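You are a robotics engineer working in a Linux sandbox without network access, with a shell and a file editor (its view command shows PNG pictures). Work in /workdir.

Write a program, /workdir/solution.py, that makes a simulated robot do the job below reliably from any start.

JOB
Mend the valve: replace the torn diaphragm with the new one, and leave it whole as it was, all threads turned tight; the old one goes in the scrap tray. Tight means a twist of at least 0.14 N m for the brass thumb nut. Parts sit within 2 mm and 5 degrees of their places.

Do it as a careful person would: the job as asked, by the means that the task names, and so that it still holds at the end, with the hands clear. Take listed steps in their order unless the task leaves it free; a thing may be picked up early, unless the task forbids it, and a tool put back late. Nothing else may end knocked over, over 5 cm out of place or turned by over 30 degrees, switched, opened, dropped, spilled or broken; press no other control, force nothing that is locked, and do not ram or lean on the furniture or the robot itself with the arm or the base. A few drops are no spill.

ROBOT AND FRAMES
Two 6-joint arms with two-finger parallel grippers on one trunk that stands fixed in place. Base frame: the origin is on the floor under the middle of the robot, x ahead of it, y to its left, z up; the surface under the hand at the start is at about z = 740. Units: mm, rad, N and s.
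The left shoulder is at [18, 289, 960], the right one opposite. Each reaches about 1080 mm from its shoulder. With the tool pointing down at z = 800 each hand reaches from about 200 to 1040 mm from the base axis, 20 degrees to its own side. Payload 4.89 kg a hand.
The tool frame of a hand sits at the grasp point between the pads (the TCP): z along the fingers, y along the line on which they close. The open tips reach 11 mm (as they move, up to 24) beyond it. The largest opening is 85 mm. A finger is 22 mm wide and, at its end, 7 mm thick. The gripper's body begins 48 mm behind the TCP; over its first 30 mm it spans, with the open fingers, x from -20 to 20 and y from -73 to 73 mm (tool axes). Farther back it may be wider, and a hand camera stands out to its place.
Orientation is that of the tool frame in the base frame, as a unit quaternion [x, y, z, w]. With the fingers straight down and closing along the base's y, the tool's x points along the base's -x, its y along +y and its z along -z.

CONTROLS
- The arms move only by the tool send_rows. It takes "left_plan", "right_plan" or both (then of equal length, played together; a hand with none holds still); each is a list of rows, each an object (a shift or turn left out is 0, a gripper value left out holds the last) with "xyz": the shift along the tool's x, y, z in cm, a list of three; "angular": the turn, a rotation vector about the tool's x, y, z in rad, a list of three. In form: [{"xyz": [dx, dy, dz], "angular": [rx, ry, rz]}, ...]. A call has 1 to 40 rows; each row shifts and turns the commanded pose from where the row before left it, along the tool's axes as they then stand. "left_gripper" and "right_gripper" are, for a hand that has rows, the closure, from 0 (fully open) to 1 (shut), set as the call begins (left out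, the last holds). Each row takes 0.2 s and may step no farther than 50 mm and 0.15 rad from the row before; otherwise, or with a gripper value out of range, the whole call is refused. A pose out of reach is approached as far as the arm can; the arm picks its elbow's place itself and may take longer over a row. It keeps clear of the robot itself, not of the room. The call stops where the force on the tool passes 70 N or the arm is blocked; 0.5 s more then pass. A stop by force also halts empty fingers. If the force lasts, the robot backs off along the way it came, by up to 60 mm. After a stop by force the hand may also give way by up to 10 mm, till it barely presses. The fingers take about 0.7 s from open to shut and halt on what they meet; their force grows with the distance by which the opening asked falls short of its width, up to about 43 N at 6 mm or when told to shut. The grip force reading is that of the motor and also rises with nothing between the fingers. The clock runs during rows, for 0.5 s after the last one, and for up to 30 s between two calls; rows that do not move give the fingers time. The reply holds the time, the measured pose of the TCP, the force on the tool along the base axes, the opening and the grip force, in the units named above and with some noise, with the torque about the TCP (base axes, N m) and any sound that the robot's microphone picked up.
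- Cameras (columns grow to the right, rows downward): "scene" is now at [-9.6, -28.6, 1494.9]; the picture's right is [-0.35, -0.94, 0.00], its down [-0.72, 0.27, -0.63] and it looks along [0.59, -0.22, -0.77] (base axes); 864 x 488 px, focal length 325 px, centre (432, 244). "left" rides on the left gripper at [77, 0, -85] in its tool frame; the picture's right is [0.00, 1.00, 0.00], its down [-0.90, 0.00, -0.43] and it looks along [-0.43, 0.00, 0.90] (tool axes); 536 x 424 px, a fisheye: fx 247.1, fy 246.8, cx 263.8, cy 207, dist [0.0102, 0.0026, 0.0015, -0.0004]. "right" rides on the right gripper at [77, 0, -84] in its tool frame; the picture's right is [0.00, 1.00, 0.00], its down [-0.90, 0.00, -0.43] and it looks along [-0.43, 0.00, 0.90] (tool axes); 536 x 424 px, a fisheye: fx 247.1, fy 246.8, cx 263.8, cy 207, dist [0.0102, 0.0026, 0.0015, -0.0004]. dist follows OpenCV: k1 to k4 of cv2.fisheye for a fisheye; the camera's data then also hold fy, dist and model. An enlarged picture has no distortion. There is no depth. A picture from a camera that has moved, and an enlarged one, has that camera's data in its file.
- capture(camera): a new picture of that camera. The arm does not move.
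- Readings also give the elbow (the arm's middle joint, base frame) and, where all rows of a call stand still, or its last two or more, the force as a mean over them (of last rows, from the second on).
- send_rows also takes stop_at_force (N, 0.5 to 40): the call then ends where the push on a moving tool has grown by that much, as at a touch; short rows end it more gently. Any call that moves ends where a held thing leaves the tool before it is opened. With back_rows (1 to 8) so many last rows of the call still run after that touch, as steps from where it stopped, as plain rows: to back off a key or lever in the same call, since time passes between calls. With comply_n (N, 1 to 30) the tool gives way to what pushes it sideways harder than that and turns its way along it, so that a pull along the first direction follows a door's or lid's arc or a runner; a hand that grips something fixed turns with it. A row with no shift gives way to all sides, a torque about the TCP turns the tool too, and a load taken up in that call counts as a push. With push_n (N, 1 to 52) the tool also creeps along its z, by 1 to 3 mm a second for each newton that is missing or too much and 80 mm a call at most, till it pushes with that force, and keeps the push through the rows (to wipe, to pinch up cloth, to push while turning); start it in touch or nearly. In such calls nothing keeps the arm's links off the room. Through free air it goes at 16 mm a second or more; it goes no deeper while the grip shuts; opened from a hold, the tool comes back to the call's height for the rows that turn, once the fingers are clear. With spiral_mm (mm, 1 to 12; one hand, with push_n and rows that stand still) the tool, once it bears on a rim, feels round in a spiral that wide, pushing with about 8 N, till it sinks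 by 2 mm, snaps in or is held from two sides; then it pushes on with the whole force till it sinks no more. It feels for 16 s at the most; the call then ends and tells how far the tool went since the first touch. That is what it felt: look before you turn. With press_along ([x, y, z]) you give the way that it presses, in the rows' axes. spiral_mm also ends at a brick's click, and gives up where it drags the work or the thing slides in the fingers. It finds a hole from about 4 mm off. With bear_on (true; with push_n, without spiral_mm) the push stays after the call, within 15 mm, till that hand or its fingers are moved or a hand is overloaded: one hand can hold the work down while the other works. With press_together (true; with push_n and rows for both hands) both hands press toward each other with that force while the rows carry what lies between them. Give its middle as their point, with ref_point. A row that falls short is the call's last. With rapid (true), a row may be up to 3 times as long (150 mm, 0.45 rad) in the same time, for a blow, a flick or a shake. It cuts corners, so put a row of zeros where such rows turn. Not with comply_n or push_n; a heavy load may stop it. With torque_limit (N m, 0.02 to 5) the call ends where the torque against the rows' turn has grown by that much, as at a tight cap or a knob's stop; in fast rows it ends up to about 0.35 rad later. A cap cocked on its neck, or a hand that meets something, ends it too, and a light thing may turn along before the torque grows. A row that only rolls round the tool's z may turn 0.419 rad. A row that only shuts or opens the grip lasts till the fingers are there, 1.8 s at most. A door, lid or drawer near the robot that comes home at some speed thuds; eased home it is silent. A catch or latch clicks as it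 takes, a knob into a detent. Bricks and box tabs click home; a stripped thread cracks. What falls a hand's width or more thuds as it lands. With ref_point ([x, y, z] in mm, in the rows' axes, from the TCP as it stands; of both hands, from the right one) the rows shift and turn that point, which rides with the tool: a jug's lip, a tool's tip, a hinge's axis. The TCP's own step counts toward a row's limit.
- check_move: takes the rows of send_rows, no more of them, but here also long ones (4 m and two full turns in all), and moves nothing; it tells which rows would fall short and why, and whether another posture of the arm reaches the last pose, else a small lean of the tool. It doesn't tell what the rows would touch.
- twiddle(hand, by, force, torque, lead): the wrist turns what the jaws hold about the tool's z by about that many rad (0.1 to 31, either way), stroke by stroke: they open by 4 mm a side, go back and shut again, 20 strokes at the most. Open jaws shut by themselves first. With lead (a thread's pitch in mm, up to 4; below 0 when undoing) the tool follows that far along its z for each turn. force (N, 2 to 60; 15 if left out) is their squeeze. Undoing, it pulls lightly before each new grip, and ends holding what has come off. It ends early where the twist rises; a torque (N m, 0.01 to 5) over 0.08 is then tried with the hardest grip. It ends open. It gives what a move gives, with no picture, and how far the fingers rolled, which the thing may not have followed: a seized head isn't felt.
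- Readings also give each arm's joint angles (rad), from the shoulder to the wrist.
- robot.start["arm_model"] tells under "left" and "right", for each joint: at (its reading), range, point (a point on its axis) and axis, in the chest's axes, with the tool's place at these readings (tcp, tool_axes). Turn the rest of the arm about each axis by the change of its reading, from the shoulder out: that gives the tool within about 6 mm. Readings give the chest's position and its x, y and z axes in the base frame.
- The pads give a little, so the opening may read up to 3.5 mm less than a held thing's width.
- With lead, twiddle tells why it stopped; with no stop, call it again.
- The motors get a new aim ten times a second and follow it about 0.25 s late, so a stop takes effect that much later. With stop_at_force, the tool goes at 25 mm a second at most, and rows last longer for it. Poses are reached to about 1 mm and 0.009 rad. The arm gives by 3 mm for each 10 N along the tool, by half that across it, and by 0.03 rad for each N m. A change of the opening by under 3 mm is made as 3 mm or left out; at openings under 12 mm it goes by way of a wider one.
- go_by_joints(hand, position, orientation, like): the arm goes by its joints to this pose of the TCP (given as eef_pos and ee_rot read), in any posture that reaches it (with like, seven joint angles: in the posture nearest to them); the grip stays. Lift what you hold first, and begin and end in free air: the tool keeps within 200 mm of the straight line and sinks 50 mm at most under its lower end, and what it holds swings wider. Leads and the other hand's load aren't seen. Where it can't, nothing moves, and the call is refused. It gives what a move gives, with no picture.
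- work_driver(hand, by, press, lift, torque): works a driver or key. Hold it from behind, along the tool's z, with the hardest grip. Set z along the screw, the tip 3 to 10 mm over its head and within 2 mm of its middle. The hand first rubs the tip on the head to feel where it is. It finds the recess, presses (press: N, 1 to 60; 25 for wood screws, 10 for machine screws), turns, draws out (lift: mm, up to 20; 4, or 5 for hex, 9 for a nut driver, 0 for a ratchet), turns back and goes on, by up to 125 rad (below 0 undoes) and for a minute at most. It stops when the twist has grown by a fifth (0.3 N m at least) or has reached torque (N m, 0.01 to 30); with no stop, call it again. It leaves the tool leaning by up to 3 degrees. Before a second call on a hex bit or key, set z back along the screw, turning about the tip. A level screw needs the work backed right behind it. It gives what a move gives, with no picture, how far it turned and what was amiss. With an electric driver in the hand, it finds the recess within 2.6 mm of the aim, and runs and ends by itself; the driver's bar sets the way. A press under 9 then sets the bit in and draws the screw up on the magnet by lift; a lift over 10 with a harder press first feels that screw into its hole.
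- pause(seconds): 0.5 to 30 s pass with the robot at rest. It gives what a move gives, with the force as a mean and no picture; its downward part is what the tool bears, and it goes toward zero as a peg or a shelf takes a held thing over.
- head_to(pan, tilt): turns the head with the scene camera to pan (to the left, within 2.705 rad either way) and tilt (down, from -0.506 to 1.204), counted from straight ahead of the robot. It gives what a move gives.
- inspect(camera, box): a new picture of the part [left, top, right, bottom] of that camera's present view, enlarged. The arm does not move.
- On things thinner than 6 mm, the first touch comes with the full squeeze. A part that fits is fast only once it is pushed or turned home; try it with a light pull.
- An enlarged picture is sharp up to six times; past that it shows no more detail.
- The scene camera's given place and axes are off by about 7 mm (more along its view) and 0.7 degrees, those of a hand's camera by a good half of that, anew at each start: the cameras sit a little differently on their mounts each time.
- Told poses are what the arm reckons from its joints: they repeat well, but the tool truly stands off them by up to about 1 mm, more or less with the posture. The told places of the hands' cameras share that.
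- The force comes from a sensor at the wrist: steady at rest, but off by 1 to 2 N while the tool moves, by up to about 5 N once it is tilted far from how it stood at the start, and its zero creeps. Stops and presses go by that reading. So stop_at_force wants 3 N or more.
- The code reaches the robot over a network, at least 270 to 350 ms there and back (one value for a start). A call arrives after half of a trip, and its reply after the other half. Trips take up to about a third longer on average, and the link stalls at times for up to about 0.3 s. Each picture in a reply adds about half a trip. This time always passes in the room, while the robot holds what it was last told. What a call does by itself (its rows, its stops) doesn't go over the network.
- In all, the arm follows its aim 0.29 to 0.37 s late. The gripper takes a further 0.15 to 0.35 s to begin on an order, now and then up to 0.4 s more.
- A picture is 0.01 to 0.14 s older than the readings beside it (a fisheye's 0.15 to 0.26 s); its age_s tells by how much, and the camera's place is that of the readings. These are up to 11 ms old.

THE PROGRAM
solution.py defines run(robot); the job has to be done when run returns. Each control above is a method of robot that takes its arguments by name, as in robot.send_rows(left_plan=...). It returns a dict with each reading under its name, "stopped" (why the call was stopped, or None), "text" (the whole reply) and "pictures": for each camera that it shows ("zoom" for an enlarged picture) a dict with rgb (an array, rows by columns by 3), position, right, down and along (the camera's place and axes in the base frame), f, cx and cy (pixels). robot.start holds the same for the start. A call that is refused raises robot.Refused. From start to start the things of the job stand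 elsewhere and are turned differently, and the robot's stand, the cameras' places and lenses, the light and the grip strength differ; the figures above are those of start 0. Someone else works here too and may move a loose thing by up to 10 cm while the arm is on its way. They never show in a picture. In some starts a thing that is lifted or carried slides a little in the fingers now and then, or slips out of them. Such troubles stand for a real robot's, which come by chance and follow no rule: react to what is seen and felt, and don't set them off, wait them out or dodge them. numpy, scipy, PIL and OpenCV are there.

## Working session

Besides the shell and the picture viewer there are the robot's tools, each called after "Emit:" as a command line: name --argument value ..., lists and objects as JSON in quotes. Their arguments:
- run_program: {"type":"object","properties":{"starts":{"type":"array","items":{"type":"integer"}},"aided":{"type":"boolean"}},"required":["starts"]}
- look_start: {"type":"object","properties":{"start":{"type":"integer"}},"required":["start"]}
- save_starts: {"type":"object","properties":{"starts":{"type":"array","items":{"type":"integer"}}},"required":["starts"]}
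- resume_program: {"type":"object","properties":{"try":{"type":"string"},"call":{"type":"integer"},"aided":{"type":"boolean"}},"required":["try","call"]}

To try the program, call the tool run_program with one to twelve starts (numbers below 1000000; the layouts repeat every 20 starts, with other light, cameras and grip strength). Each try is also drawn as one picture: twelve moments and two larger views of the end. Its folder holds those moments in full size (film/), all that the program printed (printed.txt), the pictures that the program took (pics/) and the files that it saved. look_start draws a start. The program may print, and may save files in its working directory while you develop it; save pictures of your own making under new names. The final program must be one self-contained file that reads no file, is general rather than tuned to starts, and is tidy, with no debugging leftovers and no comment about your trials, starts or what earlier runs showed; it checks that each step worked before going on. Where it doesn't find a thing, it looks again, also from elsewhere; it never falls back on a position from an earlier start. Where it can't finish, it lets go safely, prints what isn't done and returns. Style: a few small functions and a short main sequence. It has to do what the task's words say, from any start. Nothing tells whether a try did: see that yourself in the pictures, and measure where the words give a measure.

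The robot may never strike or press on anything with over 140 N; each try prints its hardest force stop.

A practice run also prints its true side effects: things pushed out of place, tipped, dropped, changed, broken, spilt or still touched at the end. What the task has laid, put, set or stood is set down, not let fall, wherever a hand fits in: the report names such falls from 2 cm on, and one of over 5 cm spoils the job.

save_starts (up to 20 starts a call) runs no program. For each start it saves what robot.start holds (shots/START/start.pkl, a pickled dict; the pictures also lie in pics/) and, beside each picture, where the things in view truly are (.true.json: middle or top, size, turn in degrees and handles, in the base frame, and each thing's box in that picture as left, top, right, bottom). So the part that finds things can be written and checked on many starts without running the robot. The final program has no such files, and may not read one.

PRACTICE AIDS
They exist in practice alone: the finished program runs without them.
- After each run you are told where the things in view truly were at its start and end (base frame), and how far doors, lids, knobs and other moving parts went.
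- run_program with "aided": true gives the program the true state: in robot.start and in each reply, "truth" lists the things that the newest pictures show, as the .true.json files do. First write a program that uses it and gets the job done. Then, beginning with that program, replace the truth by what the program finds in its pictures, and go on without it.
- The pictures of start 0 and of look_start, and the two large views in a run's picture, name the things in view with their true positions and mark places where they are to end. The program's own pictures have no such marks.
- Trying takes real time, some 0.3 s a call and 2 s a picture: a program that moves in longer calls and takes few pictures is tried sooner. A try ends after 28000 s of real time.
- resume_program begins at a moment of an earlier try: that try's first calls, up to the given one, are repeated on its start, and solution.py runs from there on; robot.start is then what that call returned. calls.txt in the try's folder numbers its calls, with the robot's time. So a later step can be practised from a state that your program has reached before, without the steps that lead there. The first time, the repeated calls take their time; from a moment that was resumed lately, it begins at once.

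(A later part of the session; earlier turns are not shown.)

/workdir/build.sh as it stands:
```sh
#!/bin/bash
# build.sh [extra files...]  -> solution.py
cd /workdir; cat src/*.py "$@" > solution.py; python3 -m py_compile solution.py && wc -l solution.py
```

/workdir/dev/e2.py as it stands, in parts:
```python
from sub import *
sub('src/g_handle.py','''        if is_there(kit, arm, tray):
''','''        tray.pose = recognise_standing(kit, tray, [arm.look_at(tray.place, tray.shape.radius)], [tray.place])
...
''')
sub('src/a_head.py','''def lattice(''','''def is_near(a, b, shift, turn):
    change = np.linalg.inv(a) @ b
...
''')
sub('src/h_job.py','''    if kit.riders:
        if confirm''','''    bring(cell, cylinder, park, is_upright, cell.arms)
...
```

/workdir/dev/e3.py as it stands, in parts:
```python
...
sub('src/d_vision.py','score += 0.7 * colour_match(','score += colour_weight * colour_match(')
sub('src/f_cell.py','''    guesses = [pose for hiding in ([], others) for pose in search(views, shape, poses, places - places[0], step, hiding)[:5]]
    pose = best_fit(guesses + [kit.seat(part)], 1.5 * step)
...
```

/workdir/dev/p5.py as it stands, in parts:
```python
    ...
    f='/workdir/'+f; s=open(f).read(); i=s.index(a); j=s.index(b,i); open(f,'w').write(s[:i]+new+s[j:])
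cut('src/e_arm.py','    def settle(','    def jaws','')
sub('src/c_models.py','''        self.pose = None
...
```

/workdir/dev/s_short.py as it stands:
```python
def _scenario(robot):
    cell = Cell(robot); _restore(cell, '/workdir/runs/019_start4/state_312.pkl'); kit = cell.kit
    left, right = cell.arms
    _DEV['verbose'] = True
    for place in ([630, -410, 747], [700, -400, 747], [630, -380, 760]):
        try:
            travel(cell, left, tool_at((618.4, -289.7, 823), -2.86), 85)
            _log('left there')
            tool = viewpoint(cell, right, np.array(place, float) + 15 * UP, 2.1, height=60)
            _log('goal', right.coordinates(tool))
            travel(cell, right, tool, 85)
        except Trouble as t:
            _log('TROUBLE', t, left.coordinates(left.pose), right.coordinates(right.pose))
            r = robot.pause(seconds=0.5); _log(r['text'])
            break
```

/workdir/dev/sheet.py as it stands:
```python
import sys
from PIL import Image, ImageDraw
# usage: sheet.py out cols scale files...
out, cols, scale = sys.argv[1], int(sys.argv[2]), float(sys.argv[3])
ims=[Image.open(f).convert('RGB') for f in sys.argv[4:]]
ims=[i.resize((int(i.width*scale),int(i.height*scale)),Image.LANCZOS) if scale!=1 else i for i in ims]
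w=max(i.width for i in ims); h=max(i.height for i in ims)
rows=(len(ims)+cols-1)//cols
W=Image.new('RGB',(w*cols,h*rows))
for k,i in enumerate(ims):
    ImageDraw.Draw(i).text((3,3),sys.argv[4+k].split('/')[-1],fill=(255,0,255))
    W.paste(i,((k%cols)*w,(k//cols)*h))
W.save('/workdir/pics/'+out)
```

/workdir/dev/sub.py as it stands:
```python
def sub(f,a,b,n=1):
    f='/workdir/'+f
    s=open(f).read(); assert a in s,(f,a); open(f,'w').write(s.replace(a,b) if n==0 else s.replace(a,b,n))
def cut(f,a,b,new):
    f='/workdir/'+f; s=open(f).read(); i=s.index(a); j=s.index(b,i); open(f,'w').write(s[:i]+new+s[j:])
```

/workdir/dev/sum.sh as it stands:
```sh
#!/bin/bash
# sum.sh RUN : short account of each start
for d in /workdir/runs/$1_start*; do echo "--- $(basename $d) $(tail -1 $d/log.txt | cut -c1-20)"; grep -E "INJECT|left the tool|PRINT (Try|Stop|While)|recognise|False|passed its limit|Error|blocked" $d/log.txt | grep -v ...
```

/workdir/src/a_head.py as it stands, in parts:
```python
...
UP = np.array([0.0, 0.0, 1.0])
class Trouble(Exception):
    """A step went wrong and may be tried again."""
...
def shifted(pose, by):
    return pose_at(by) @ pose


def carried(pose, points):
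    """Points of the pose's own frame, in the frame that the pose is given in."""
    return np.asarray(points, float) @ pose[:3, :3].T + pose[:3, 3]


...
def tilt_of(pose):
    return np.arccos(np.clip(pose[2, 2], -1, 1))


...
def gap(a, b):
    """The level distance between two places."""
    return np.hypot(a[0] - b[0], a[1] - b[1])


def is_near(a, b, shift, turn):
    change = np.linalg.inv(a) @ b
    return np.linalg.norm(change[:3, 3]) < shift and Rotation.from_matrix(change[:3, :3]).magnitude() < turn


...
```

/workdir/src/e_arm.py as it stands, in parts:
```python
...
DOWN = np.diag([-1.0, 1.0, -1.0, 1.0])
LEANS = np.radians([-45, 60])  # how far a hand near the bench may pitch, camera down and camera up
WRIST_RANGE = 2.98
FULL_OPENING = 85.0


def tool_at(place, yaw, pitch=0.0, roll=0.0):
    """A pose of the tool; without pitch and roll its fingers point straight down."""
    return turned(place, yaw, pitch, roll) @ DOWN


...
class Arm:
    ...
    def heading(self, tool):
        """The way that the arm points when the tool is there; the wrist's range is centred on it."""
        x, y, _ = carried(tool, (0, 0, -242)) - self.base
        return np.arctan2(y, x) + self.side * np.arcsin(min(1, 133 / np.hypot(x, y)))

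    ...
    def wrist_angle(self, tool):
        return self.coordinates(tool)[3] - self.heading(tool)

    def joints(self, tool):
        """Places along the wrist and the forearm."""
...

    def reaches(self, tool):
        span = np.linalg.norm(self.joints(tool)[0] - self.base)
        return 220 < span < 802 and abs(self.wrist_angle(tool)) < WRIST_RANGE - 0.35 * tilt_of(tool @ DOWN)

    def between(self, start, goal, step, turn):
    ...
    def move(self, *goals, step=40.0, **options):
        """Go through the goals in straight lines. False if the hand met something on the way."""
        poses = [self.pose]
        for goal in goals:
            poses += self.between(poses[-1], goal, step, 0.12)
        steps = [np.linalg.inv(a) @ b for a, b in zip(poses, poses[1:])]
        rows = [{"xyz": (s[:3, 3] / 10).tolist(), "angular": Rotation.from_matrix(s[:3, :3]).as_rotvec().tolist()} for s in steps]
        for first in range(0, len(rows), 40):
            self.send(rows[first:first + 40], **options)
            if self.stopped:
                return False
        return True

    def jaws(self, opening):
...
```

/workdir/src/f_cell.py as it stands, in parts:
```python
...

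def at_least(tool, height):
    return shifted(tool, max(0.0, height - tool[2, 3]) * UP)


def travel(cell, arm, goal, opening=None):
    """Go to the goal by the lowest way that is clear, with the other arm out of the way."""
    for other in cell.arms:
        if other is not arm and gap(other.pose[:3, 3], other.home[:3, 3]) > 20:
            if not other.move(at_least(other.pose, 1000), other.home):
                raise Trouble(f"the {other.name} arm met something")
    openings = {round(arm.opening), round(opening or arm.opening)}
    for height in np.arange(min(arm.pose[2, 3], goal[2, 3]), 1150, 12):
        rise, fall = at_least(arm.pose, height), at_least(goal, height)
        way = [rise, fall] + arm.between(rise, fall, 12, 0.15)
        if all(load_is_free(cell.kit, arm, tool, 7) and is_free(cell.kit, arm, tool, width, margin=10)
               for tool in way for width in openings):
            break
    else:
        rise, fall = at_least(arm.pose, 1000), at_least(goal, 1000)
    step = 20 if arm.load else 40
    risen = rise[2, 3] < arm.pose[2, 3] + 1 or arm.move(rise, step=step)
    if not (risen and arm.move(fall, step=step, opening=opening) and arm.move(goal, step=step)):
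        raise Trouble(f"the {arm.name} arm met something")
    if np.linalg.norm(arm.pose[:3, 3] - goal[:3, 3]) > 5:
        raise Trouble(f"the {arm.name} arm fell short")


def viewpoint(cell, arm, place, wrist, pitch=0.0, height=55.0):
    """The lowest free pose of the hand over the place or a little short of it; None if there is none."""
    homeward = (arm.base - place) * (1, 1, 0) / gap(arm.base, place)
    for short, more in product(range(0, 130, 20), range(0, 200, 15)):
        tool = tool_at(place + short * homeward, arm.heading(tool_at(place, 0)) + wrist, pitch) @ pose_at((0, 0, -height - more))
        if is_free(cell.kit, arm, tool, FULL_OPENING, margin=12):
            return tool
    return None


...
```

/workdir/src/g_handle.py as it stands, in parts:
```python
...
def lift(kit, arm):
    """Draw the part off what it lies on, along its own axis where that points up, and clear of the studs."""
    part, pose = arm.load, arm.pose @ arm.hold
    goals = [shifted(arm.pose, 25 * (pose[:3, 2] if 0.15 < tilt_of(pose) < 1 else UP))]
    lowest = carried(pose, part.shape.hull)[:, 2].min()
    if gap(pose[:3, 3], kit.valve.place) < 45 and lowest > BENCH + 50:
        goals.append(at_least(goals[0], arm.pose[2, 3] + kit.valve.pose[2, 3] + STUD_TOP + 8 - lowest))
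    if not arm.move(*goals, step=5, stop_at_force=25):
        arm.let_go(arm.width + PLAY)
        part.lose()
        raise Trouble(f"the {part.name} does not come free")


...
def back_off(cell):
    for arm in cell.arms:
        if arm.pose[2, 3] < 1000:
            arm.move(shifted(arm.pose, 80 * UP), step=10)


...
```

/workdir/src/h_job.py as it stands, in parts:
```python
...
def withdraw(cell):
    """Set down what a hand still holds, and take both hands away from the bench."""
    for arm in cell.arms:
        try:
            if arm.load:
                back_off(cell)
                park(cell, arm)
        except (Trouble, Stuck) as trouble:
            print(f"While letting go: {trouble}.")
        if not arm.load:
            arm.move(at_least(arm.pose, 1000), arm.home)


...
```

View /workdir/pics/a.png

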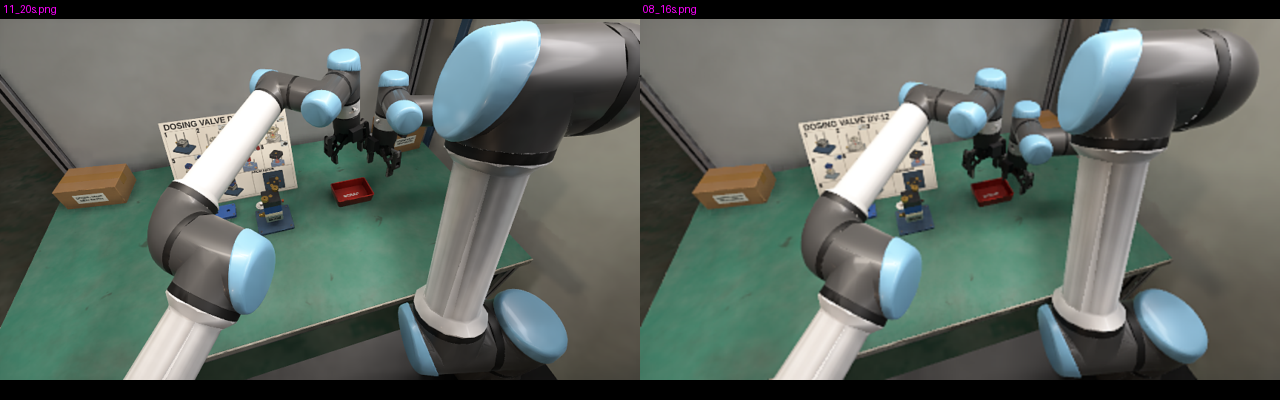

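```bash
cd /workdir/dev && cat > e4.py <<'EOF'
from sub import *
sub('src/f_cell.py','''def at_least(tool, height):
    return shifted(tool, max(0.0, height - tool[2, 3]) * UP)


''','')
sub('src/a_head.py','''def carried(''','''def at_least(pose, height):
    return shifted(pose, max(0.0, height - pose[2, 3]) * UP)


def carried(''')
sub('src/e_arm.py','''    def reaches(self, tool):
        span = np.linalg.norm(self.joints(tool)[0] - self.base)
        return 220 < span < 802 and abs(self.wrist_angle(tool)) < WRIST_RANGE - 0.35 * tilt_of(tool @ DOWN)
''','''    def span(self, tool):
        return np.linalg.norm(self.joints(tool)[0] - self.base)

    def reaches(self, tool):
        return 220 < self.span(tool) < SPAN and abs(self.wrist_angle(tool)) < WRIST_RANGE - 0.35 * tilt_of(tool @ DOWN)

    def homeward(self, place):
        return (self.base - place) * (1, 1, 0) / gap(self.base, place)

    def raised(self, tool, height):
        """The pose lifted to that height at least, and drawn in as far as the arm's length demands."""
        tool = at_least(tool, height)
        while self.span(tool) > SPAN:
            tool = shifted(tool, 4 * self.homeward(tool[:3, 3]))
        return tool
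''')
sub('src/e_arm.py','WRIST_RANGE = 2.98\n','WRIST_RANGE = 2.98\nSPAN = 802.0\n')
sub('src/e_arm.py','''False if the hand met something on the way."""''','''False if the hand met something or fell short."""''')
sub('src/e_arm.py','''            if self.stopped:
                return False
        return True
''','''            if self.stopped or not is_near(self.pose, poses[min(first + 40, len(rows))], 8, 0.1):
                return False
        return True

    def go_home(self):
        return is_near(self.pose, self.home, 20, 0.2) or self.move(self.raised(self.pose, 1000), self.home)
''')
cut('src/f_cell.py','    for other in cell.arms:\n        if other is not arm and gap','    openings =','''    if not all(other.go_home() for other in cell.arms if other is not arm):
        raise Trouble("the other arm does not get out of the way")
''')
sub('src/f_cell.py','rise, fall = at_least(arm.pose, 1000), at_least(goal, 1000)','rise, fall = arm.raised(arm.pose, 1000), arm.raised(goal, 1000)')
sub('src/f_cell.py','''        raise Trouble(f"the {arm.name} arm met something")
    if np.linalg.norm(arm.pose[:3, 3] - goal[:3, 3]) > 5:
        raise Trouble(f"the {arm.name} arm fell short")
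''','''        raise Trouble(f"the {arm.name} arm does not get through")
''')
sub('src/f_cell.py','''    homeward = (arm.base - place) * (1, 1, 0) / gap(arm.base, place)
''','''    yaw = arm.heading(tool_at(place, 0)) + wrist
''')
sub('src/f_cell.py','tool_at(place + short * homeward, arm.heading(tool_at(place, 0)) + wrist, pitch)','tool_at(place + short * arm.homeward(place), yaw, pitch)')
sub('src/g_handle.py','arm.move(shifted(arm.pose, 80 * UP), step=10)','arm.move(arm.raised(arm.pose, arm.pose[2, 3] + 80), step=10)')
sub('src/h_job.py','arm.move(at_least(arm.pose, 1000), arm.home)','arm.go_home()')
EOF
python3 e4.py; cd ..; ./build.sh dev/harness.py dev/s_short.py; cat /tmp/b0.txt /tmp/b1.txt | cut -c1-3 | sort | uniq -c; grep -h -v "^ok" /tmp/b0.txt /tmp/b1.txt | cut -c1-170
```

```text
1617 solution.py
      1 BAD
     20 ok 
BAD  027_start102 047 piston truth 0 761 -> None 6s
```

Emit:
run_program --starts '[4]' --aided true

```text
start 4: the program ran to its end; ended at 73 s after 18 calls; force stops 0; side effects: none; picture: runs/031_start4/film.png
truly, at the start (base frame, mm): new diaphragm middle [713.0, -16.0, 747.0], turned -118.0 degrees; guide plate middle [620.0, -50.0, 816.0], turned -90.0 degrees; air cylinder middle [620.0, -56.0, 837.0], turned -90.0 degrees; valve cover middle [620.0, -50.0, 862.0], turned -90.0 degrees; brass thumb nut middle [601.0, -31.0, 879.0], turned -90.0 degrees; brass thumb nut middle [639.0, -69.0, 879.0], turned -90.0 degrees; scrap top [670.0, -350.0, 744.0], turned -90.0 degrees; scrap tray middle [670.0, -350.0, 757.0], turned -90.0 degrees; leaflet middle [862.0, 45.0, 873.0], turned -91.0 degrees
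truly, at the end (base frame, mm): new diaphragm middle [713.0, -16.0, 747.0], turned -118.0 degrees; guide plate middle [620.0, -50.0, 816.0], turned -90.0 degrees; air cylinder middle [620.0, -56.0, 837.0], turned -90.0 degrees; valve cover middle [620.0, -50.0, 862.0], turned -90.0 degrees; brass thumb nut middle [601.0, -31.0, 879.0], turned -90.0 degrees; brass thumb nut middle [639.0, -69.0, 879.0], turned -90.0 degrees; scrap top [670.0, -350.0, 744.0], turned -90.0 degrees; scrap tray middle [670.0, -350.0, 757.0], turned -90.0 degrees; next batch carton middle [930.0, -660.0, 800.0], turned -86.0 degrees
```

```bash
cd /workdir/dev && cat > e5.py <<'EOF'
from sub import *
sub('src/g_handle.py','''    if not arm.move(*goals, step=5, stop_at_force=25):
''','''    arm.move(*goals, step=5, stop_at_force=25)
    if arm.stopped:
''')
EOF
python3 e5.py; cd ..; sleep 420; cat /tmp/b0.txt /tmp/b1.txt | cut -c1-3 | sort | uniq -c; grep -h -v "^ok" /tmp/b0.txt /tmp/b1.txt | cut -c1-170; ./build.sh dev/harness.py
```

```text
      5 BAD
     97 ok 
BAD  027_start102 047 piston truth 0 761 -> None 6s
BAD  027_start114 098 piston truth 35 850 -> None 8s
BAD  028_start122 057 stroke sleeve truth 106 753 -> None 4s
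BAD  029_start4/d 010 thrust pad truth None None -> (None, 180, array([0.92, 0.91])) 6s
BAD  028_start120 053 new diaphragm truth 0 747 -> (array([ -0.07,   0.12, -11.03]), 179, array([0.91, 0.9 ])) 5s
1603 solution.py
```

Emit:
run_program --starts '[140,141,142,143,144,145,146,147,148,149,150,151]' --aided true

```text
start 140: the program ran to its end; ended at 1552 s after 694 calls; force stops 0; side effects: none; picture: runs/032_start140/film.png
truly, at the start (base frame, mm): new diaphragm middle [648.0, 33.0, 747.0], turned 39.0 degrees; guide plate middle [570.0, -50.0, 816.0], turned -90.0 degrees; air cylinder middle [570.0, -56.0, 837.0], turned -90.0 degrees; valve cover middle [570.0, -50.0, 862.0], turned -90.0 degrees; brass thumb nut middle [551.0, -31.0, 879.0], turned -90.0 degrees; brass thumb nut middle [589.0, -69.0, 879.0], turned -90.0 degrees; scrap top [620.0, -350.0, 744.0], turned -90.0 degrees; scrap tray middle [620.0, -350.0, 757.0], turned -90.0 degrees; next batch carton middle [880.0, -660.0, 800.0], turned -86.0 degrees
truly, at the end (base frame, mm): guide plate middle [570.0, -50.0, 816.0], turned -90.0 degrees; air cylinder middle [570.0, -56.0, 837.0], turned -90.0 degrees; valve cover middle [570.0, -51.0, 862.0], turned -90.0 degrees; brass thumb nut middle [551.0, -31.0, 879.0], turned 85.0 degrees; brass thumb nut middle [589.0, -69.0, 880.0], turned -47.0 degrees; torn diaphragm middle [620.0, -349.0, 751.0], turned -90.0 degrees; scrap top [620.0, -350.0, 744.0], turned -90.0 degrees
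Stopped: the back thumb nut does not get tight.

start 141: the program ran to its end; ended at 992 s after 485 calls; force stops 0; side effects: dv pad is still touched; picture: runs/032_start141/film.png
truly, at the start (base frame, mm): new diaphragm middle [673.0, 139.0, 747.0], turned 79.0 degrees; guide plate middle [770.0, 50.0, 816.0], turned -90.0 degrees; air cylinder middle [770.0, 44.0, 837.0], turned -90.0 degrees; valve cover middle [770.0, 50.0, 862.0], turned -90.0 degrees; brass thumb nut middle [751.0, 69.0, 879.0], turned -90.0 degrees; brass thumb nut middle [789.0, 31.0, 879.0], turned -90.0 degrees; scrap top [820.0, -250.0, 744.0], turned -90.0 degrees; scrap tray middle [820.0, -250.0, 757.0], turned -90.0 degrees
truly, at the end (base frame, mm): new diaphragm middle [770.0, 50.0, 814.0], turned 80.0 degrees; brass thrust pad middle [510.0, -210.0, 876.0], turned -37.0 degrees; guide plate middle [710.0, -130.0, 746.0], turned -90.0 degrees; air cylinder middle [590.0, -36.0, 755.0], turned -90.0 degrees; valve piston middle [590.0, -31.0, 761.0], turned -90.0 degrees; stroke sleeve middle [590.0, -31.0, 768.0], turned -90.0 degrees; valve cover middle [590.0, 90.0, 750.0], turned -90.0 degrees; brass thumb nut middle [649.0, 30.0, 747.0], turned -124.0 degrees; brass thumb nut middle [690.0, -49.0, 747.0], turned -131.0 degrees; torn diaphragm middle [819.0, -249.0, 751.0], turned -90.0 degrees; scrap top [820.0, -250.0, 744.0], turned -90.0 degrees; scrap tray middle [820.0, -250.0, 757.0], turned -90.0 degrees
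Stopped: there is no room for the thrust pad.
While letting go: there is no room for the thrust pad.

start 142: the program ran to its end; ended at 1240 s after 600 calls; force stops 0; side effects: none; picture: runs/032_start142/film.png
truly, at the start (base frame, mm): new diaphragm middle [530.0, 147.0, 747.0], turned 53.0 degrees; guide plate middle [620.0, -50.0, 816.0], turned -90.0 degrees; air cylinder middle [620.0, -56.0, 837.0], turned -90.0 degrees; valve cover middle [620.0, -50.0, 862.0], turned -90.0 degrees; brass thumb nut middle [601.0, -31.0, 879.0], turned -90.0 degrees; brass thumb nut middle [639.0, -69.0, 879.0], turned -90.0 degrees; scrap top [670.0, -350.0, 744.0], turned -90.0 degrees; scrap tray middle [670.0, -350.0, 757.0], turned -90.0 degrees
truly, at the end (base frame, mm): guide plate middle [620.0, -50.0, 816.0], turned -90.0 degrees; air cylinder middle [621.0, -55.0, 837.0], turned -90.0 degrees; valve cover middle [620.0, -51.0, 862.0], turned -90.0 degrees; brass thumb nut middle [601.0, -31.0, 879.0], turned 14.0 degrees; brass thumb nut middle [639.0, -69.0, 879.0], turned 59.0 degrees; torn diaphragm middle [669.0, -349.0, 751.0], turned -91.0 degrees; scrap top [670.0, -350.0, 744.0], turned -90.0 degrees
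The valve is mended.

start 143: the program ran to its end; ended at 1282 s after 602 calls; force stops 0; side effects: none; picture: runs/032_start143/film.png
truly, at the start (base frame, mm): new diaphragm middle [639.0, 114.0, 747.0], turned -178.0 degrees; guide plate middle [670.0, 0.0, 816.0], turned -90.0 degrees; air cylinder middle [670.0, -6.0, 837.0], turned -90.0 degrees; valve cover middle [670.0, 0.0, 862.0], turned -90.0 degrees; brass thumb nut middle [651.0, 19.0, 879.0], turned -90.0 degrees; brass thumb nut middle [689.0, -19.0, 879.0], turned -90.0 degrees; scrap top [720.0, -300.0, 744.0], turned -90.0 degrees; scrap tray middle [720.0, -300.0, 757.0], turned -90.0 degrees
truly, at the end (base frame, mm): guide plate middle [670.0, 0.0, 816.0], turned -90.0 degrees; air cylinder middle [671.0, -6.0, 837.0], turned -90.0 degrees; valve cover middle [670.0, -1.0, 862.0], turned -90.0 degrees; brass thumb nut middle [651.0, 19.0, 879.0], turned 34.0 degrees; brass thumb nut middle [689.0, -19.0, 879.0], turned 33.0 degrees; torn diaphragm middle [720.0, -299.0, 751.0], turned -91.0 degrees; scrap top [720.0, -300.0, 744.0], turned -90.0 degrees
The valve is mended.

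start 144: the program ran to its end; ended at 1371 s after 645 calls; force stops 0; side effects: none; picture: runs/032_start144/film.png
truly, at the start (base frame, mm): new diaphragm middle [713.0, -16.0, 747.0], turned -118.0 degrees; guide plate middle [620.0, -50.0, 816.0], turned -90.0 degrees; air cylinder middle [620.0, -56.0, 837.0], turned -90.0 degrees; valve cover middle [620.0, -50.0, 862.0], turned -90.0 degrees; brass thumb nut middle [601.0, -31.0, 879.0], turned -90.0 degrees; brass thumb nut middle [639.0, -69.0, 879.0], turned -90.0 degrees; scrap top [670.0, -350.0, 744.0], turned -90.0 degrees; scrap tray middle [670.0, -350.0, 757.0], turned -90.0 degrees
truly, at the end (base frame, mm): guide plate middle [620.0, -50.0, 816.0], turned -90.0 degrees; air cylinder middle [620.0, -56.0, 837.0], turned -90.0 degrees; valve cover middle [619.0, -50.0, 862.0], turned -90.0 degrees; brass thumb nut middle [601.0, -31.0, 879.0], turned 23.0 degrees; brass thumb nut middle [639.0, -69.0, 879.0], turned -1.0 degrees; torn diaphragm middle [670.0, -349.0, 751.0], turned -90.0 degrees; scrap top [670.0, -350.0, 744.0], turned -90.0 degrees
The valve is mended.

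start 145: the program ran to its end; ended at 1358 s after 640 calls; force stops 0; side effects: none; picture: runs/032_start145/film.png
truly, at the start (base frame, mm): new diaphragm middle [672.0, 147.0, 747.0], turned -167.0 degrees; guide plate middle [670.0, 0.0, 816.0], turned -90.0 degrees; air cylinder middle [670.0, -6.0, 837.0], turned -90.0 degrees; valve cover middle [670.0, 0.0, 862.0], turned -90.0 degrees; brass thumb nut middle [651.0, 19.0, 879.0], turned -90.0 degrees; brass thumb nut middle [689.0, -19.0, 879.0], turned -90.0 degrees; scrap top [720.0, -300.0, 744.0], turned -90.0 degrees; scrap tray middle [720.0, -300.0, 757.0], turned -90.0 degrees; leaflet middle [926.0, 58.0, 873.0], turned -90.0 degrees
truly, at the end (base frame, mm): guide plate middle [670.0, 1.0, 816.0], turned -90.0 degrees; air cylinder middle [670.0, -6.0, 837.0], turned -91.0 degrees; valve cover middle [670.0, -1.0, 862.0], turned -90.0 degrees; brass thumb nut middle [651.0, 19.0, 879.0], turned 17.0 degrees; brass thumb nut middle [689.0, -19.0, 879.0], turned 59.0 degrees; torn diaphragm middle [720.0, -299.0, 751.0], turned -90.0 degrees; scrap top [720.0, -301.0, 744.0], turned -90.0 degrees
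The valve is mended.

start 146: the program ran to its end; ended at 1228 s after 598 calls; force stops 0; side effects: none; picture: runs/032_start146/film.png
truly, at the start (base frame, mm): new diaphragm middle [561.0, 128.0, 747.0], turned -44.0 degrees; guide plate middle [670.0, 100.0, 816.0], turned -90.0 degrees; air cylinder middle [670.0, 94.0, 837.0], turned -90.0 degrees; valve cover middle [670.0, 100.0, 862.0], turned -90.0 degrees; brass thumb nut middle [651.0, 119.0, 879.0], turned -90.0 degrees; brass thumb nut middle [689.0, 81.0, 879.0], turned -90.0 degrees; scrap top [720.0, -200.0, 744.0], turned -90.0 degrees; scrap tray middle [720.0, -200.0, 757.0], turned -90.0 degrees
truly, at the end (base frame, mm): guide plate middle [670.0, 99.0, 816.0], turned -90.0 degrees; air cylinder middle [670.0, 94.0, 837.0], turned -90.0 degrees; valve cover middle [671.0, 99.0, 862.0], turned -90.0 degrees; brass thumb nut middle [651.0, 119.0, 879.0], turned 73.0 degrees; brass thumb nut middle [689.0, 81.0, 879.0], turned 78.0 degrees; torn diaphragm middle [720.0, -199.0, 751.0], turned -90.0 degrees; scrap top [720.0, -200.0, 744.0], turned -90.0 degrees
The valve is mended.

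start 147: the program ran to its end; ended at 1286 s after 596 calls; force stops 0; side effects: none; picture: runs/032_start147/film.png
truly, at the start (base frame, mm): new diaphragm middle [694.0, 118.0, 747.0], turned 27.0 degrees; guide plate middle [720.0, -50.0, 816.0], turned -90.0 degrees; air cylinder middle [720.0, -56.0, 837.0], turned -90.0 degrees; valve cover middle [720.0, -50.0, 862.0], turned -90.0 degrees; brass thumb nut middle [701.0, -31.0, 879.0], turned -90.0 degrees; brass thumb nut middle [739.0, -69.0, 879.0], turned -90.0 degrees; scrap top [770.0, -350.0, 744.0], turned -90.0 degrees; scrap tray middle [770.0, -350.0, 757.0], turned -90.0 degrees
truly, at the end (base frame, mm): guide plate middle [720.0, -49.0, 816.0], turned -90.0 degrees; air cylinder middle [720.0, -56.0, 837.0], turned -90.0 degrees; valve cover middle [720.0, -51.0, 862.0], turned -90.0 degrees; brass thumb nut middle [701.0, -31.0, 879.0], turned 72.0 degrees; brass thumb nut middle [739.0, -69.0, 879.0], turned 16.0 degrees; torn diaphragm middle [769.0, -349.0, 751.0], turned -90.0 degrees; scrap top [770.0, -350.0, 744.0], turned -90.0 degrees
The valve is mended.

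start 148: the program ran to its end; ended at 1295 s after 623 calls; force stops 0; side effects: none; picture: runs/032_start148/film.png
truly, at the start (base frame, mm): new diaphragm middle [697.0, 62.0, 747.0], turned 66.0 degrees; guide plate middle [770.0, 150.0, 816.0], turned -90.0 degrees; air cylinder middle [770.0, 144.0, 837.0], turned -90.0 degrees; valve cover middle [770.0, 150.0, 862.0], turned -90.0 degrees; brass thumb nut middle [751.0, 169.0, 879.0], turned -90.0 degrees; brass thumb nut middle [789.0, 131.0, 879.0], turned -90.0 degrees; scrap top [820.0, -150.0, 744.0], turned -90.0 degrees
truly, at the end (base frame, mm): guide plate middle [769.0, 151.0, 816.0], turned -90.0 degrees; air cylinder middle [770.0, 145.0, 837.0], turned -90.0 degrees; valve cover middle [770.0, 151.0, 862.0], turned -90.0 degrees; brass thumb nut middle [751.0, 169.0, 879.0], turned -14.0 degrees; brass thumb nut middle [789.0, 131.0, 879.0], turned 26.0 degrees; torn diaphragm middle [819.0, -151.0, 751.0], turned -91.0 degrees; scrap top [820.0, -150.0, 744.0], turned -90.0 degrees
The valve is mended.

start 149: the program ran to its end; ended at 1247 s after 597 calls; force stops 0; side effects: none; picture: runs/032_start149/film.png
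truly, at the start (base frame, mm): new diaphragm middle [672.0, 185.0, 747.0], turned -120.0 degrees; guide plate middle [720.0, 50.0, 816.0], turned -90.0 degrees; air cylinder middle [720.0, 44.0, 837.0], turned -90.0 degrees; valve cover middle [720.0, 50.0, 862.0], turned -90.0 degrees; brass thumb nut middle [701.0, 69.0, 879.0], turned -90.0 degrees; brass thumb nut middle [739.0, 31.0, 879.0], turned -90.0 degrees; scrap top [770.0, -250.0, 744.0], turned -90.0 degrees; leaflet middle [958.0, 169.0, 873.0], turned -96.0 degrees
truly, at the end (base frame, mm): guide plate middle [720.0, 49.0, 816.0], turned -90.0 degrees; air cylinder middle [721.0, 44.0, 837.0], turned -90.0 degrees; valve cover middle [720.0, 49.0, 862.0], turned -90.0 degrees; brass thumb nut middle [701.0, 69.0, 879.0], turned 74.0 degrees; brass thumb nut middle [739.0, 31.0, 879.0], turned 75.0 degrees; torn diaphragm middle [770.0, -248.0, 751.0], turned -90.0 degrees; scrap top [770.0, -250.0, 744.0], turned -90.0 degrees
The valve is mended.

start 150: the program ran to its end; ended at 1272 s after 620 calls; force stops 0; side effects: none; picture: runs/032_start150/film.png
truly, at the start (base frame, mm): new diaphragm middle [572.0, 176.0, 747.0], turned 154.0 degrees; guide plate middle [670.0, 50.0, 816.0], turned -90.0 degrees; air cylinder middle [670.0, 44.0, 837.0], turned -90.0 degrees; valve cover middle [670.0, 50.0, 862.0], turned -90.0 degrees; brass thumb nut middle [651.0, 69.0, 879.0], turned -90.0 degrees; brass thumb nut middle [689.0, 31.0, 879.0], turned -90.0 degrees; scrap top [720.0, -250.0, 744.0], turned -90.0 degrees; scrap tray middle [720.0, -250.0, 757.0], turned -90.0 degrees
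truly, at the end (base frame, mm): guide plate middle [670.0, 50.0, 816.0], turned -90.0 degrees; air cylinder middle [671.0, 45.0, 837.0], turned -90.0 degrees; valve cover middle [670.0, 50.0, 862.0], turned -90.0 degrees; brass thumb nut middle [651.0, 69.0, 879.0], turned 35.0 degrees; brass thumb nut middle [689.0, 31.0, 879.0], turned -5.0 degrees; torn diaphragm middle [720.0, -251.0, 751.0], turned -90.0 degrees; scrap top [720.0, -250.0, 744.0], turned -90.0 degrees
The valve is mended.

start 151: the program ran to its end; ended at 1423 s after 674 calls; force stops 0; side effects: none; picture: runs/032_start151/film.png
truly, at the start (base frame, mm): new diaphragm middle [654.0, 279.0, 747.0], turned 37.0 degrees; guide plate middle [670.0, 150.0, 816.0], turned -90.0 degrees; air cylinder middle [670.0, 144.0, 837.0], turned -90.0 degrees; valve cover middle [670.0, 150.0, 862.0], turned -90.0 degrees; brass thumb nut middle [651.0, 169.0, 879.0], turned -90.0 degrees; brass thumb nut middle [689.0, 131.0, 879.0], turned -90.0 degrees; scrap top [720.0, -150.0, 744.0], turned -90.0 degrees; scrap tray middle [720.0, -150.0, 757.0], turned -90.0 degrees
truly, at the end (base frame, mm): guide plate middle [670.0, 150.0, 816.0], turned -90.0 degrees; air cylinder middle [670.0, 144.0, 837.0], turned -90.0 degrees; valve cover middle [671.0, 150.0, 862.0], turned -90.0 degrees; brass thumb nut middle [651.0, 169.0, 879.0], turned 41.0 degrees; brass thumb nut middle [689.0, 131.0, 879.0], turned -42.0 degrees; torn diaphragm middle [719.0, -150.0, 751.0], turned -90.0 degrees; scrap top [720.0, -150.0, 744.0], turned -90.0 degrees
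The valve is mended.
```

```bash
cd /workdir; F='s/ +/ /g; s/ [0-9]+s [0-9]+r\]/]/'; tail -42 runs/032_start140/log.txt | sed -E "$F" | cut -c1-190; echo ------; grep -A28 "===== put_in new" runs/032_start141/log.txt | sed -E "$F" | cut -c1-190; tail -n 5 runs/032_start141/log.txt | cut -c1-200
```

```text
[ 528] hold cover [-0.83 0. 12.31] lean 0.3 err [ 0.15 -0.64 -0.49] tilt 0 yaw -90.0 True agree [0.93 0.99] ov84
[ 532] lower cover -0.19 xy [ 0.42 -0.24] F [-1.7 0.7 7.4]
[ 532] inserted at [569.95 -50.83 861.98] tilt 0.0 yaw -0.2 | err [-0.05 0.17 -0.02] tilt 0 yaw -90.0
[ 542] confirm cover 2 at [570.12 -51.49 862.08] tilt 0.2 yaw -0.3 | err [ 0.12 -0.49 0.08] tilt 0 yaw -90.0 True agree [0.98 0.83] ov86
[ 542] ===== put_in cover at [570.12 -51.49 862.08] tilt 0.2 yaw -0.3 | err [ 0.12 -0.49 0.08] tilt 0 yaw -90.0
[ 542] grasp front thumb nut left [450.54 -70.31 766.58] [-45. 0. 0.] 22
[ 546] confirm front thumb nut 1 at [450.68 -70.69 747.23] tilt 0.0 yaw -2.5 | err [-0.32 -0.69 0.23] tilt 0 yaw -82.0 True agree [1. 0.96] ov87
[ 548] take front thumb nut [-0.97 -0. 18.97] lean 0.5 o 21.6
[ 554] hold front thumb nut [-0.33 -0. 20.1 ] lean -0.6 err [-0.43 -0.73 -1.13] tilt 0 yaw 88.0 True agree [0.99 1. ] ov88
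[ 556] lower front thumb nut -0.92 xy [ 0.57 -0.69] F [ 0.4 -0.9 1.2]
[ 556] inserted at [551.01 -31.78 884.23] tilt 0.0 yaw 164.8 | err [ 0.01 -0.78 0.23] tilt 0 yaw 99.0
[ 567] confirm front thumb nut 2 at [551.1 -31.64 883.46] tilt 0.9 yaw 164.9 | err [ 0.1 -0.64 -0.54] tilt 0 yaw 153.0 True agree [0.95 0.91] ov90
[ 573] stroke 1 o 20.4 F [ 4.1 -1.5 -0.7] err [ 0.01 -0.78 -0.23] tilt 0 yaw -162.0
[ 578] stroke 1 o 20.4 F [-1.4 0.8 -0.8] err [ 0.01 -0.78 0.08] tilt 0 yaw -116.0
[ 583] stroke 1 o 20.8 F [0. 3.4 0.1] err [ 0.01 -0.78 0.39] tilt 0 yaw -68.0
[ 588] stroke 1 o 21.6 F [ 0.1 -0.3 -0.1] err [ 0.01 -0.78 -0.29] tilt 0 yaw -18.0
[ 593] stroke 1 o 21.6 F [0.7 3.3 0. ] err [ 0.01 -0.78 0.02] tilt 0 yaw 32.0
[ 598] stroke 1 o 20.8 F [-0.7 0.8 -0.3] err [ 0.01 -0.78 0.33] tilt 0 yaw 104.0
[ 603] call send_rows left [551.2 -31.6 899. ] F [0.5, 0.4, 1.7] o 20.4 stopped in row 3 (left hand): the torque grew by the amount asked; the 
[ 603] stroke 1 o 20.4 F [-0.3 0.2 1. ] err [ 0.01 -0.78 0.23] tilt 0 yaw 90.0
[ 613] confirm front thumb nut 2 at [551.1 -31.73 879.35] tilt 1.3 yaw -2.9 | err [ 0.1 -0.73 0.35] tilt 0 yaw 90.0 True agree [0.97 0.86] ov92
[ 613] ===== screw_on front thumb nut at [551.1 -31.73 879.35] tilt 1.3 yaw -2.9 | err [ 0.1 -0.73 0.35] tilt 0 yaw 90.0
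[ 613] grasp back thumb nut left [450.67 -10.78 766.58] [-30. 0. 0.] 22
[ 617] confirm back thumb nut 1 at [450.58 -11.16 747.23] tilt 0.0 yaw 0.1 | err [-0.42 -1.16 0.23] tilt 0 yaw -131.0 True agree [0.99 0.97] ov93
[ 619] take back thumb nut [ 0.55 0. 18.87] lean -0.1 o 21.6
[ 625] hold back thumb nut [ 0.42 -0. 19.32] lean -0.6 err [-0.1 -0.7 -0.96] tilt 1 yaw 18.0 True agree [0.97 1. ] ov94
[ 627] lower back thumb nut -1.05 xy [0.36 0.54] F [0.3 0.4 1.1]
[ 627] inserted at [588.9 -69.88 884.23] tilt 0.0 yaw 149.8 | err [-0.1 -0.88 0.23] tilt 0 yaw 18.0
[ 638] confirm back thumb nut 2 at [589.05 -69.7 883.35] tilt 1.0 yaw 147.0 | err [ 0.05 -0.7 -0.65] tilt 0 yaw 70.0 True agree [0.97 0.97] ov96
[ 644] stroke 1 o 21.6 F [-0.2 0. -2.7] err [-0.1 -0.88 -0.34] tilt 0 yaw 120.0
[ 649] stroke 1 o 22.0 F [3.5 1.5 0.1] err [-0.1 -0.88 -0.03] tilt 0 yaw 171.0
[ 654] stroke 1 o 22.0 F [1.7 2.4 0.3] err [-0.1 -0.88 0.28] tilt 0 yaw -138.0
[ 659] call send_rows left [588.2 -69.8 900.4] F [0.2, 1.6, 0.7] o 20.4 stopped in row 14 (left hand): the held thing left the tool; the comma 
[ 659] stroke 1 o 20.4 F [0.5 1. 0.2] err [-0.1 -0.88 -0.4 ] tilt 0 yaw -59.0
[ 669] confirm back thumb nut 2 at [588.9 -69.65 880.68] tilt 0.8 yaw -0.2 | err [-0.1 -0.65 -0.32] tilt 0 yaw -59.0 True agree [0.96 0.98] ov98
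[ 669] ===== screw_on back thumb nut at [588.9 -69.65 880.68] tilt 0.8 yaw -0.2 | err [-0.1 -0.65 -0.32] tilt 0 yaw -59.0
[ 674] call twiddle left [551. -31.7 898.3] F [0.2, 0.1, 0.3] o 32.4 the twist at the wrist rose to the torque asked for 
[ 676] ===== tighten front thumb nut at [551.1 -31.73 879.35] tilt 1.3 yaw -2.9 | err [ 0.1 -0.73 0.35] tilt 0 yaw 85.0
[ 693] tighten raised the back thumb nut does not get tight
[ 693] PRINT Stopped: the back thumb nut does not get tight.
[ 693] PRINT Not done: tighten the back thumb nut.
[ 694] end
------
[ 342] ===== put_in new diaphragm at [769.94 50.46 813.62] tilt 0.9 yaw -1.6 | err [-0.06 0.46 -0.38] tilt 0 yaw 80.0
[ 342] grasp thrust pad left [610.43 170.32 766.47] [-15. 0. 0.] 26
[ 347] confirm thrust pad 1 at [610.75 170.35 746.82] tilt 0.0 yaw -2.5 | err [ 0.75 0.35 -0.18] tilt 0 yaw -90.0 True agree [0.92 0.99] ov50
[ 350] PRINT Trying again: the fingers missed the thrust pad.
[ 363] recognise thrust pad [610.75 170.35 746.82] None agree [0.39 0.67] ov53
[ 381] recognise thrust pad [653.84 143.64 750.29] at [654.72 143.37 747.02] tilt 0.3 yaw -2.8 | err [-0.28 0.37 0.02] tilt 0 yaw -91.0 agree [0.94 0.95] ov56
[ 381] grasp thrust pad left [654.72 143.37 766.66] [-15. 0. 0.] 26
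[ 385] confirm thrust pad 1 at [654.65 143.34 747.02] tilt 0.0 yaw -2.1 | err [-0.35 0.34 0.02] tilt 0 yaw -91.0 True agree [0.91 1. ] ov57
[ 387] take thrust pad [-0.77 -0. 19.68] lean 0.1 o 25.0
[ 388] call send_rows left [653.9 143.7 791.3] F [0.0, -1.6, -0.5] o 19.1 stopped in row 5 (left hand): the held thing left the tool; the comman 
[ 388] PRINT Trying again: the thrust pad slipped out of the fingers.
[ 401] recognise thrust pad [654.64 143.51 749.62] at [654.28 142.44 746.88] tilt 0.2 yaw -65.3 | err [ 0.28 0.44 -0.12] tilt 0 yaw -90.0 agree [0.96 0.97] ov60
[ 401] grasp thrust pad left [654.28 142.44 766.53] [-15. 0. 0.] 26
[ 405] confirm thrust pad 1 at [654.39 142.39 746.88] tilt 0.0 yaw -2.1 | err [ 0.39 0.39 -0.12] tilt 0 yaw -90.0 True agree [0.91 1. ] ov61
[ 407] take thrust pad [-0.47 -0. 20.02] lean 0.1 o 25.4
[ 409] call send_rows left [654.5 143. 862.1] F [0.3, -0.6, -0.3] o 19.1 stopped in row 4 (left hand): the held thing left the tool; the comman 
[ 409] PRINT Trying again: the thrust pad slipped out of the fingers.
[ 422] recognise thrust pad [654.89 142.75 748.08] at [663.78 168.15 752.42] tilt 85.8 yaw -164.8 | err [ 0.78 0.15 -0.58] tilt 86 yaw -57.0 agree [0.92 0.87] ov64
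[ 422] grasp thrust pad left [651.59 160.89 765.67] [ 30.78 -45. 0. ] 26
[ 426] confirm thrust pad 1 at [664.71 168.96 752.42] tilt 85.8 yaw -148.1 | err [ 1.71 0.96 -0.58] tilt 86 yaw -57.0 True agree [0.98 1. ] ov65
[ 428] take thrust pad [-1.21 0. 20.06] lean 41.0 o 25.7
[ 484] put_in raised there is no room for the thrust pad
[ 484] PRINT Stopped: there is no room for the thrust pad.
[ 484] PRINT Not done: put in the thrust pad.
[ 484] PRINT Not done: put in the guide plate.
[ 484] PRINT Not done: put in the air cylinder.
[ 484] PRINT Not done: look into the air cylinder.
[ 484] PRINT Not done: put in the piston.
[ 484] PRINT Not done: put in the stroke sleeve.
[ 484   989s  1170r] PRINT Not done: screw on the back thumb nut.
[ 484   989s  1170r] PRINT Not done: tighten the front thumb nut.
[ 484   989s  1170r] PRINT Not done: tighten the back thumb nut.
[ 485   992s  1173r] PRINT While letting go: there is no room for the thrust pad.
[ 485   992s  1173r] end
```

```bash
cd /workdir && dev/sum.sh 032 150 10
```

```text
--- 032_start140 [ 694  1552s  1902r]
[ 429] confirm cover 1 tilt 0.0 | err [-56.52 19.11 -0.02] tilt 0 False agree [0.07 0.45] ov64
[ 429] PRINT Trying again: the cover is not where it was.
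[ 442] recognise cover [ 509.24 -190.85 749.98] None agree [0. 0.] ov67
[ 460] recognise cover [591.33 -8.35 774.17] None agree [0.47 0.08] ov70
[ 474] recognise cover [558.47 -9.23 788.46] None agree [0.5 0.44] ov73
[ 488] recognise cover [611. -63.73 759.58] None agree [0.6 0.04] ov76
[ 501] recognise cover [569.95 -50.83 861.98] None agree [0.6 0.13] ov79
[ 516] recognise cover [ 573.45 -200.39 752.95] tilt 0.3 | err [ 0.52 -0.77 -0.26] tilt 0 agree [0.98 0.77] ov82
[ 659] call send_rows left [588.2 -69.8 900.4] F [0.2, 1.6, 0.7] o 20.4 stopped in row 14 (left hand): the held thing left the tool; the comma 
[ 693] PRINT Stopped: the back thumb nut does not get tight.
--- 032_start141 [ 485   992s  1173r]
[ 350] PRINT Trying again: the fingers missed the thrust pad.
[ 363] recognise thrust pad [610.75 170.35 746.82] None agree [0.39 0.67] ov53
[ 381] recognise thrust pad [653.84 143.64 750.29] tilt 0.3 | err [-0.28 0.37 0.02] tilt 0 agree [0.94 0.95] ov56
[ 388] call send_rows left [653.9 143.7 791.3] F [0.0, -1.6, -0.5] o 19.1 stopped in row 5 (left hand): the held thing left the tool; the comman 
[ 401] recognise thrust pad [654.64 143.51 749.62] tilt 0.2 | err [ 0.28 0.44 -0.12] tilt 0 agree [0.96 0.97] ov60
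[ 409] call send_rows left [654.5 143. 862.1] F [0.3, -0.6, -0.3] o 19.1 stopped in row 4 (left hand): the held thing left the tool; the comman 
[ 422] recognise thrust pad [654.89 142.75 748.08] tilt 85.8 | err [ 0.78 0.15 -0.58] tilt 86 agree [0.92 0.87] ov64
[ 484] PRINT Stopped: there is no room for the thrust pad.
[ 485] PRINT While letting go: there is no room for the thrust pad.
--- 032_start142 [ 600  1240s  1553r]
--- 032_start143 [ 602  1282s  1543r]
--- 032_start144 [ 645  1371s  1617r]
[ 348] confirm thrust pad 1 tilt 0.0 | err [60.69 -9.33 0.44] tilt 0 False agree [0. 0.] ov50
[ 348] PRINT Trying again: the thrust pad is not where it was.
[ 361] recognise thrust pad [478.68 49.69 747.44] None agree [0. 0.] ov53
[ 379] recognise thrust pad [418.84 57.96 750.31] tilt 0.5 | err [-0.4 -0.18 -0.11] tilt 0 agree [0.98 0.98] ov56
--- 032_start145 [ 640  1357s  1597r]
[ 343] PRINT Trying again: the fingers missed the thrust pad.
[ 356] recognise thrust pad [489.58 -1.72 746.7 ] None agree [0. 0.] ov53
[ 374] recognise thrust pad [438.68 -0.35 750.25] tilt 0.3 | err [-0.33 -1.5 -0.42] tilt 0 agree [0.99 0.96] ov56
--- 032_start146 [ 598  1228s  1485r]
--- 032_start147 [ 596  1286s  1510r]
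--- 032_start148 [ 623  1295s  1568r]
[ 85] recognise new diaphragm [706.7 69.35 748.23] tilt 0.8 | err [0.52 0.49 0. ] tilt 0 agree [0.85 0.99] ov23
--- 032_start149 [ 597  1247s  1544r]
--- 032_start150 [ 620  1272s  1516r]
[ 58] standing piston rest 3 None False
[ 61] standing piston rest 4 None False
[ 65] standing piston rest 5 None False
[ 68] standing piston rest 6 None False
[ 71] standing piston rest 7 None False
[ 89] recognise new diaphragm [574.25 175.51 751.72] tilt 0.2 | err [0.86 0.02 0.87] tilt 0 agree [0.88 0.99] ov19
--- 032_start151 [ 674  1423s  1759r]
[ 195] PRINT Trying again: the fingers missed the back thumb nut.
[ 208] recognise back thumb nut [689.36 130.58 885.08] tilt 179.3 | err [ 0.7 -0.38 0.84] tilt 180 agree [0.93 1. ] ov28
[ 217] call send_rows left [562.8 203.1 824.9] F [2.2, 1.6, -1.9] o 15.1 stopped in row 5 (left hand): the held thing left the tool; the comman thud
[ 230] recognise back thumb nut [549.96 189.63 748.86] None agree [0. 0.] ov32
[ 249] recognise back thumb nut [466.45 301.43 750.4 ] tilt 89.9 | err [0.15 0.03 0.97] tilt 90 agree [0.94 0.96] ov35
```

```bash
cd /workdir && F='s/ +/ /g; s/ [0-9]+s [0-9]+r\]/]/'; grep -B12 -A3 "fingers missed the back" runs/032_start151/log.txt | sed -E "$F" | cut -c1-170 | head -18; ls runs/032_start141/pics/*_left.png | sort -V | tail -19 | head -12 | xargs python3 dev/sheet.py a.png 4 0.8
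```

```text
[ 138] confirm front thumb nut 1 at [550.06 129.38 748.08] tilt 0.0 yaw -1.6 | err [ 0.06 -0.62 1.08] tilt 0 yaw -103.0 True agree [0.98 0.98] ov24
[ 138] ===== take_off front thumb nut at [550.06 129.38 748.08] tilt 0.0 yaw -1.6 | err [ 0.06 -0.62 1.08] tilt 0 yaw -103.0
[ 138] grasp back thumb nut left [689.36 130.58 899.42] [-15. 0. 0.] 22
[ 143] confirm back thumb nut 1 at [689.23 130.34 880.08] tilt 0.0 yaw 2.0 | err [ 0.23 -0.66 1.08] tilt 0 yaw -90.0 True agree [0.92 1. ] ov25
[ 147] stroke -1 o 20.5 F [0.6 1.1 0.3] err [ 0.36 -0.42 0.76] tilt 0 yaw -151.0
[ 153] stroke -1 o 20.5 F [-0.9 0.1 2.1] err [ 0.36 -0.42 0.45] tilt 0 yaw 165.0
[ 159] stroke -1 o 20.5 F [-0.1 3.1 1.8] err [ 0.36 -0.42 0.14] tilt 0 yaw 118.0
[ 165] stroke -1 o 20.5 F [-1.2 2.9 2.6] err [ 0.36 -0.42 0.83] tilt 0 yaw 73.0
[ 171] stroke -1 o 20.5 F [-0.1 0.3 2.6] err [ 0.36 -0.42 0.51] tilt 0 yaw 28.0
[ 177] stroke -1 o 20.5 F [-3.8 3.2 0.6] err [ 0.36 -0.42 0.2 ] tilt 0 yaw -18.0
[ 183] stroke -1 o 20.5 F [-0.6 1.1 2.2] err [ 0.36 -0.42 0.89] tilt 0 yaw -63.0
[ 189] stroke -1 o 20.5 F [-0.3 0.2 1.9] err [ 0.36 -0.42 1.08] tilt 0 yaw -105.0
[ 195] turn_nut raised the fingers missed the back thumb nut
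[ 195] PRINT Trying again: the fingers missed the back thumb nut.
[ 208] recognise back thumb nut [689.36 130.58 885.08] at [662.7 149.62 879.84] tilt 179.3 yaw -30.6 | err [ 0.7 -0.38 0.84] tilt 180 yaw -147.0 agree [0.93 1. ] ov28
[ 208] grasp back thumb nut left [663.92 149.31 899.24] [-14.06 -10. 0. ] 22
[ 212] confirm back thumb nut 1 at [663.07 149.54 879.84] tilt 179.3 yaw -13.6 | err [ 1.07 -0.46 0.84] tilt 180 yaw -147.0 True agree [0.93 1. ] ov29
```

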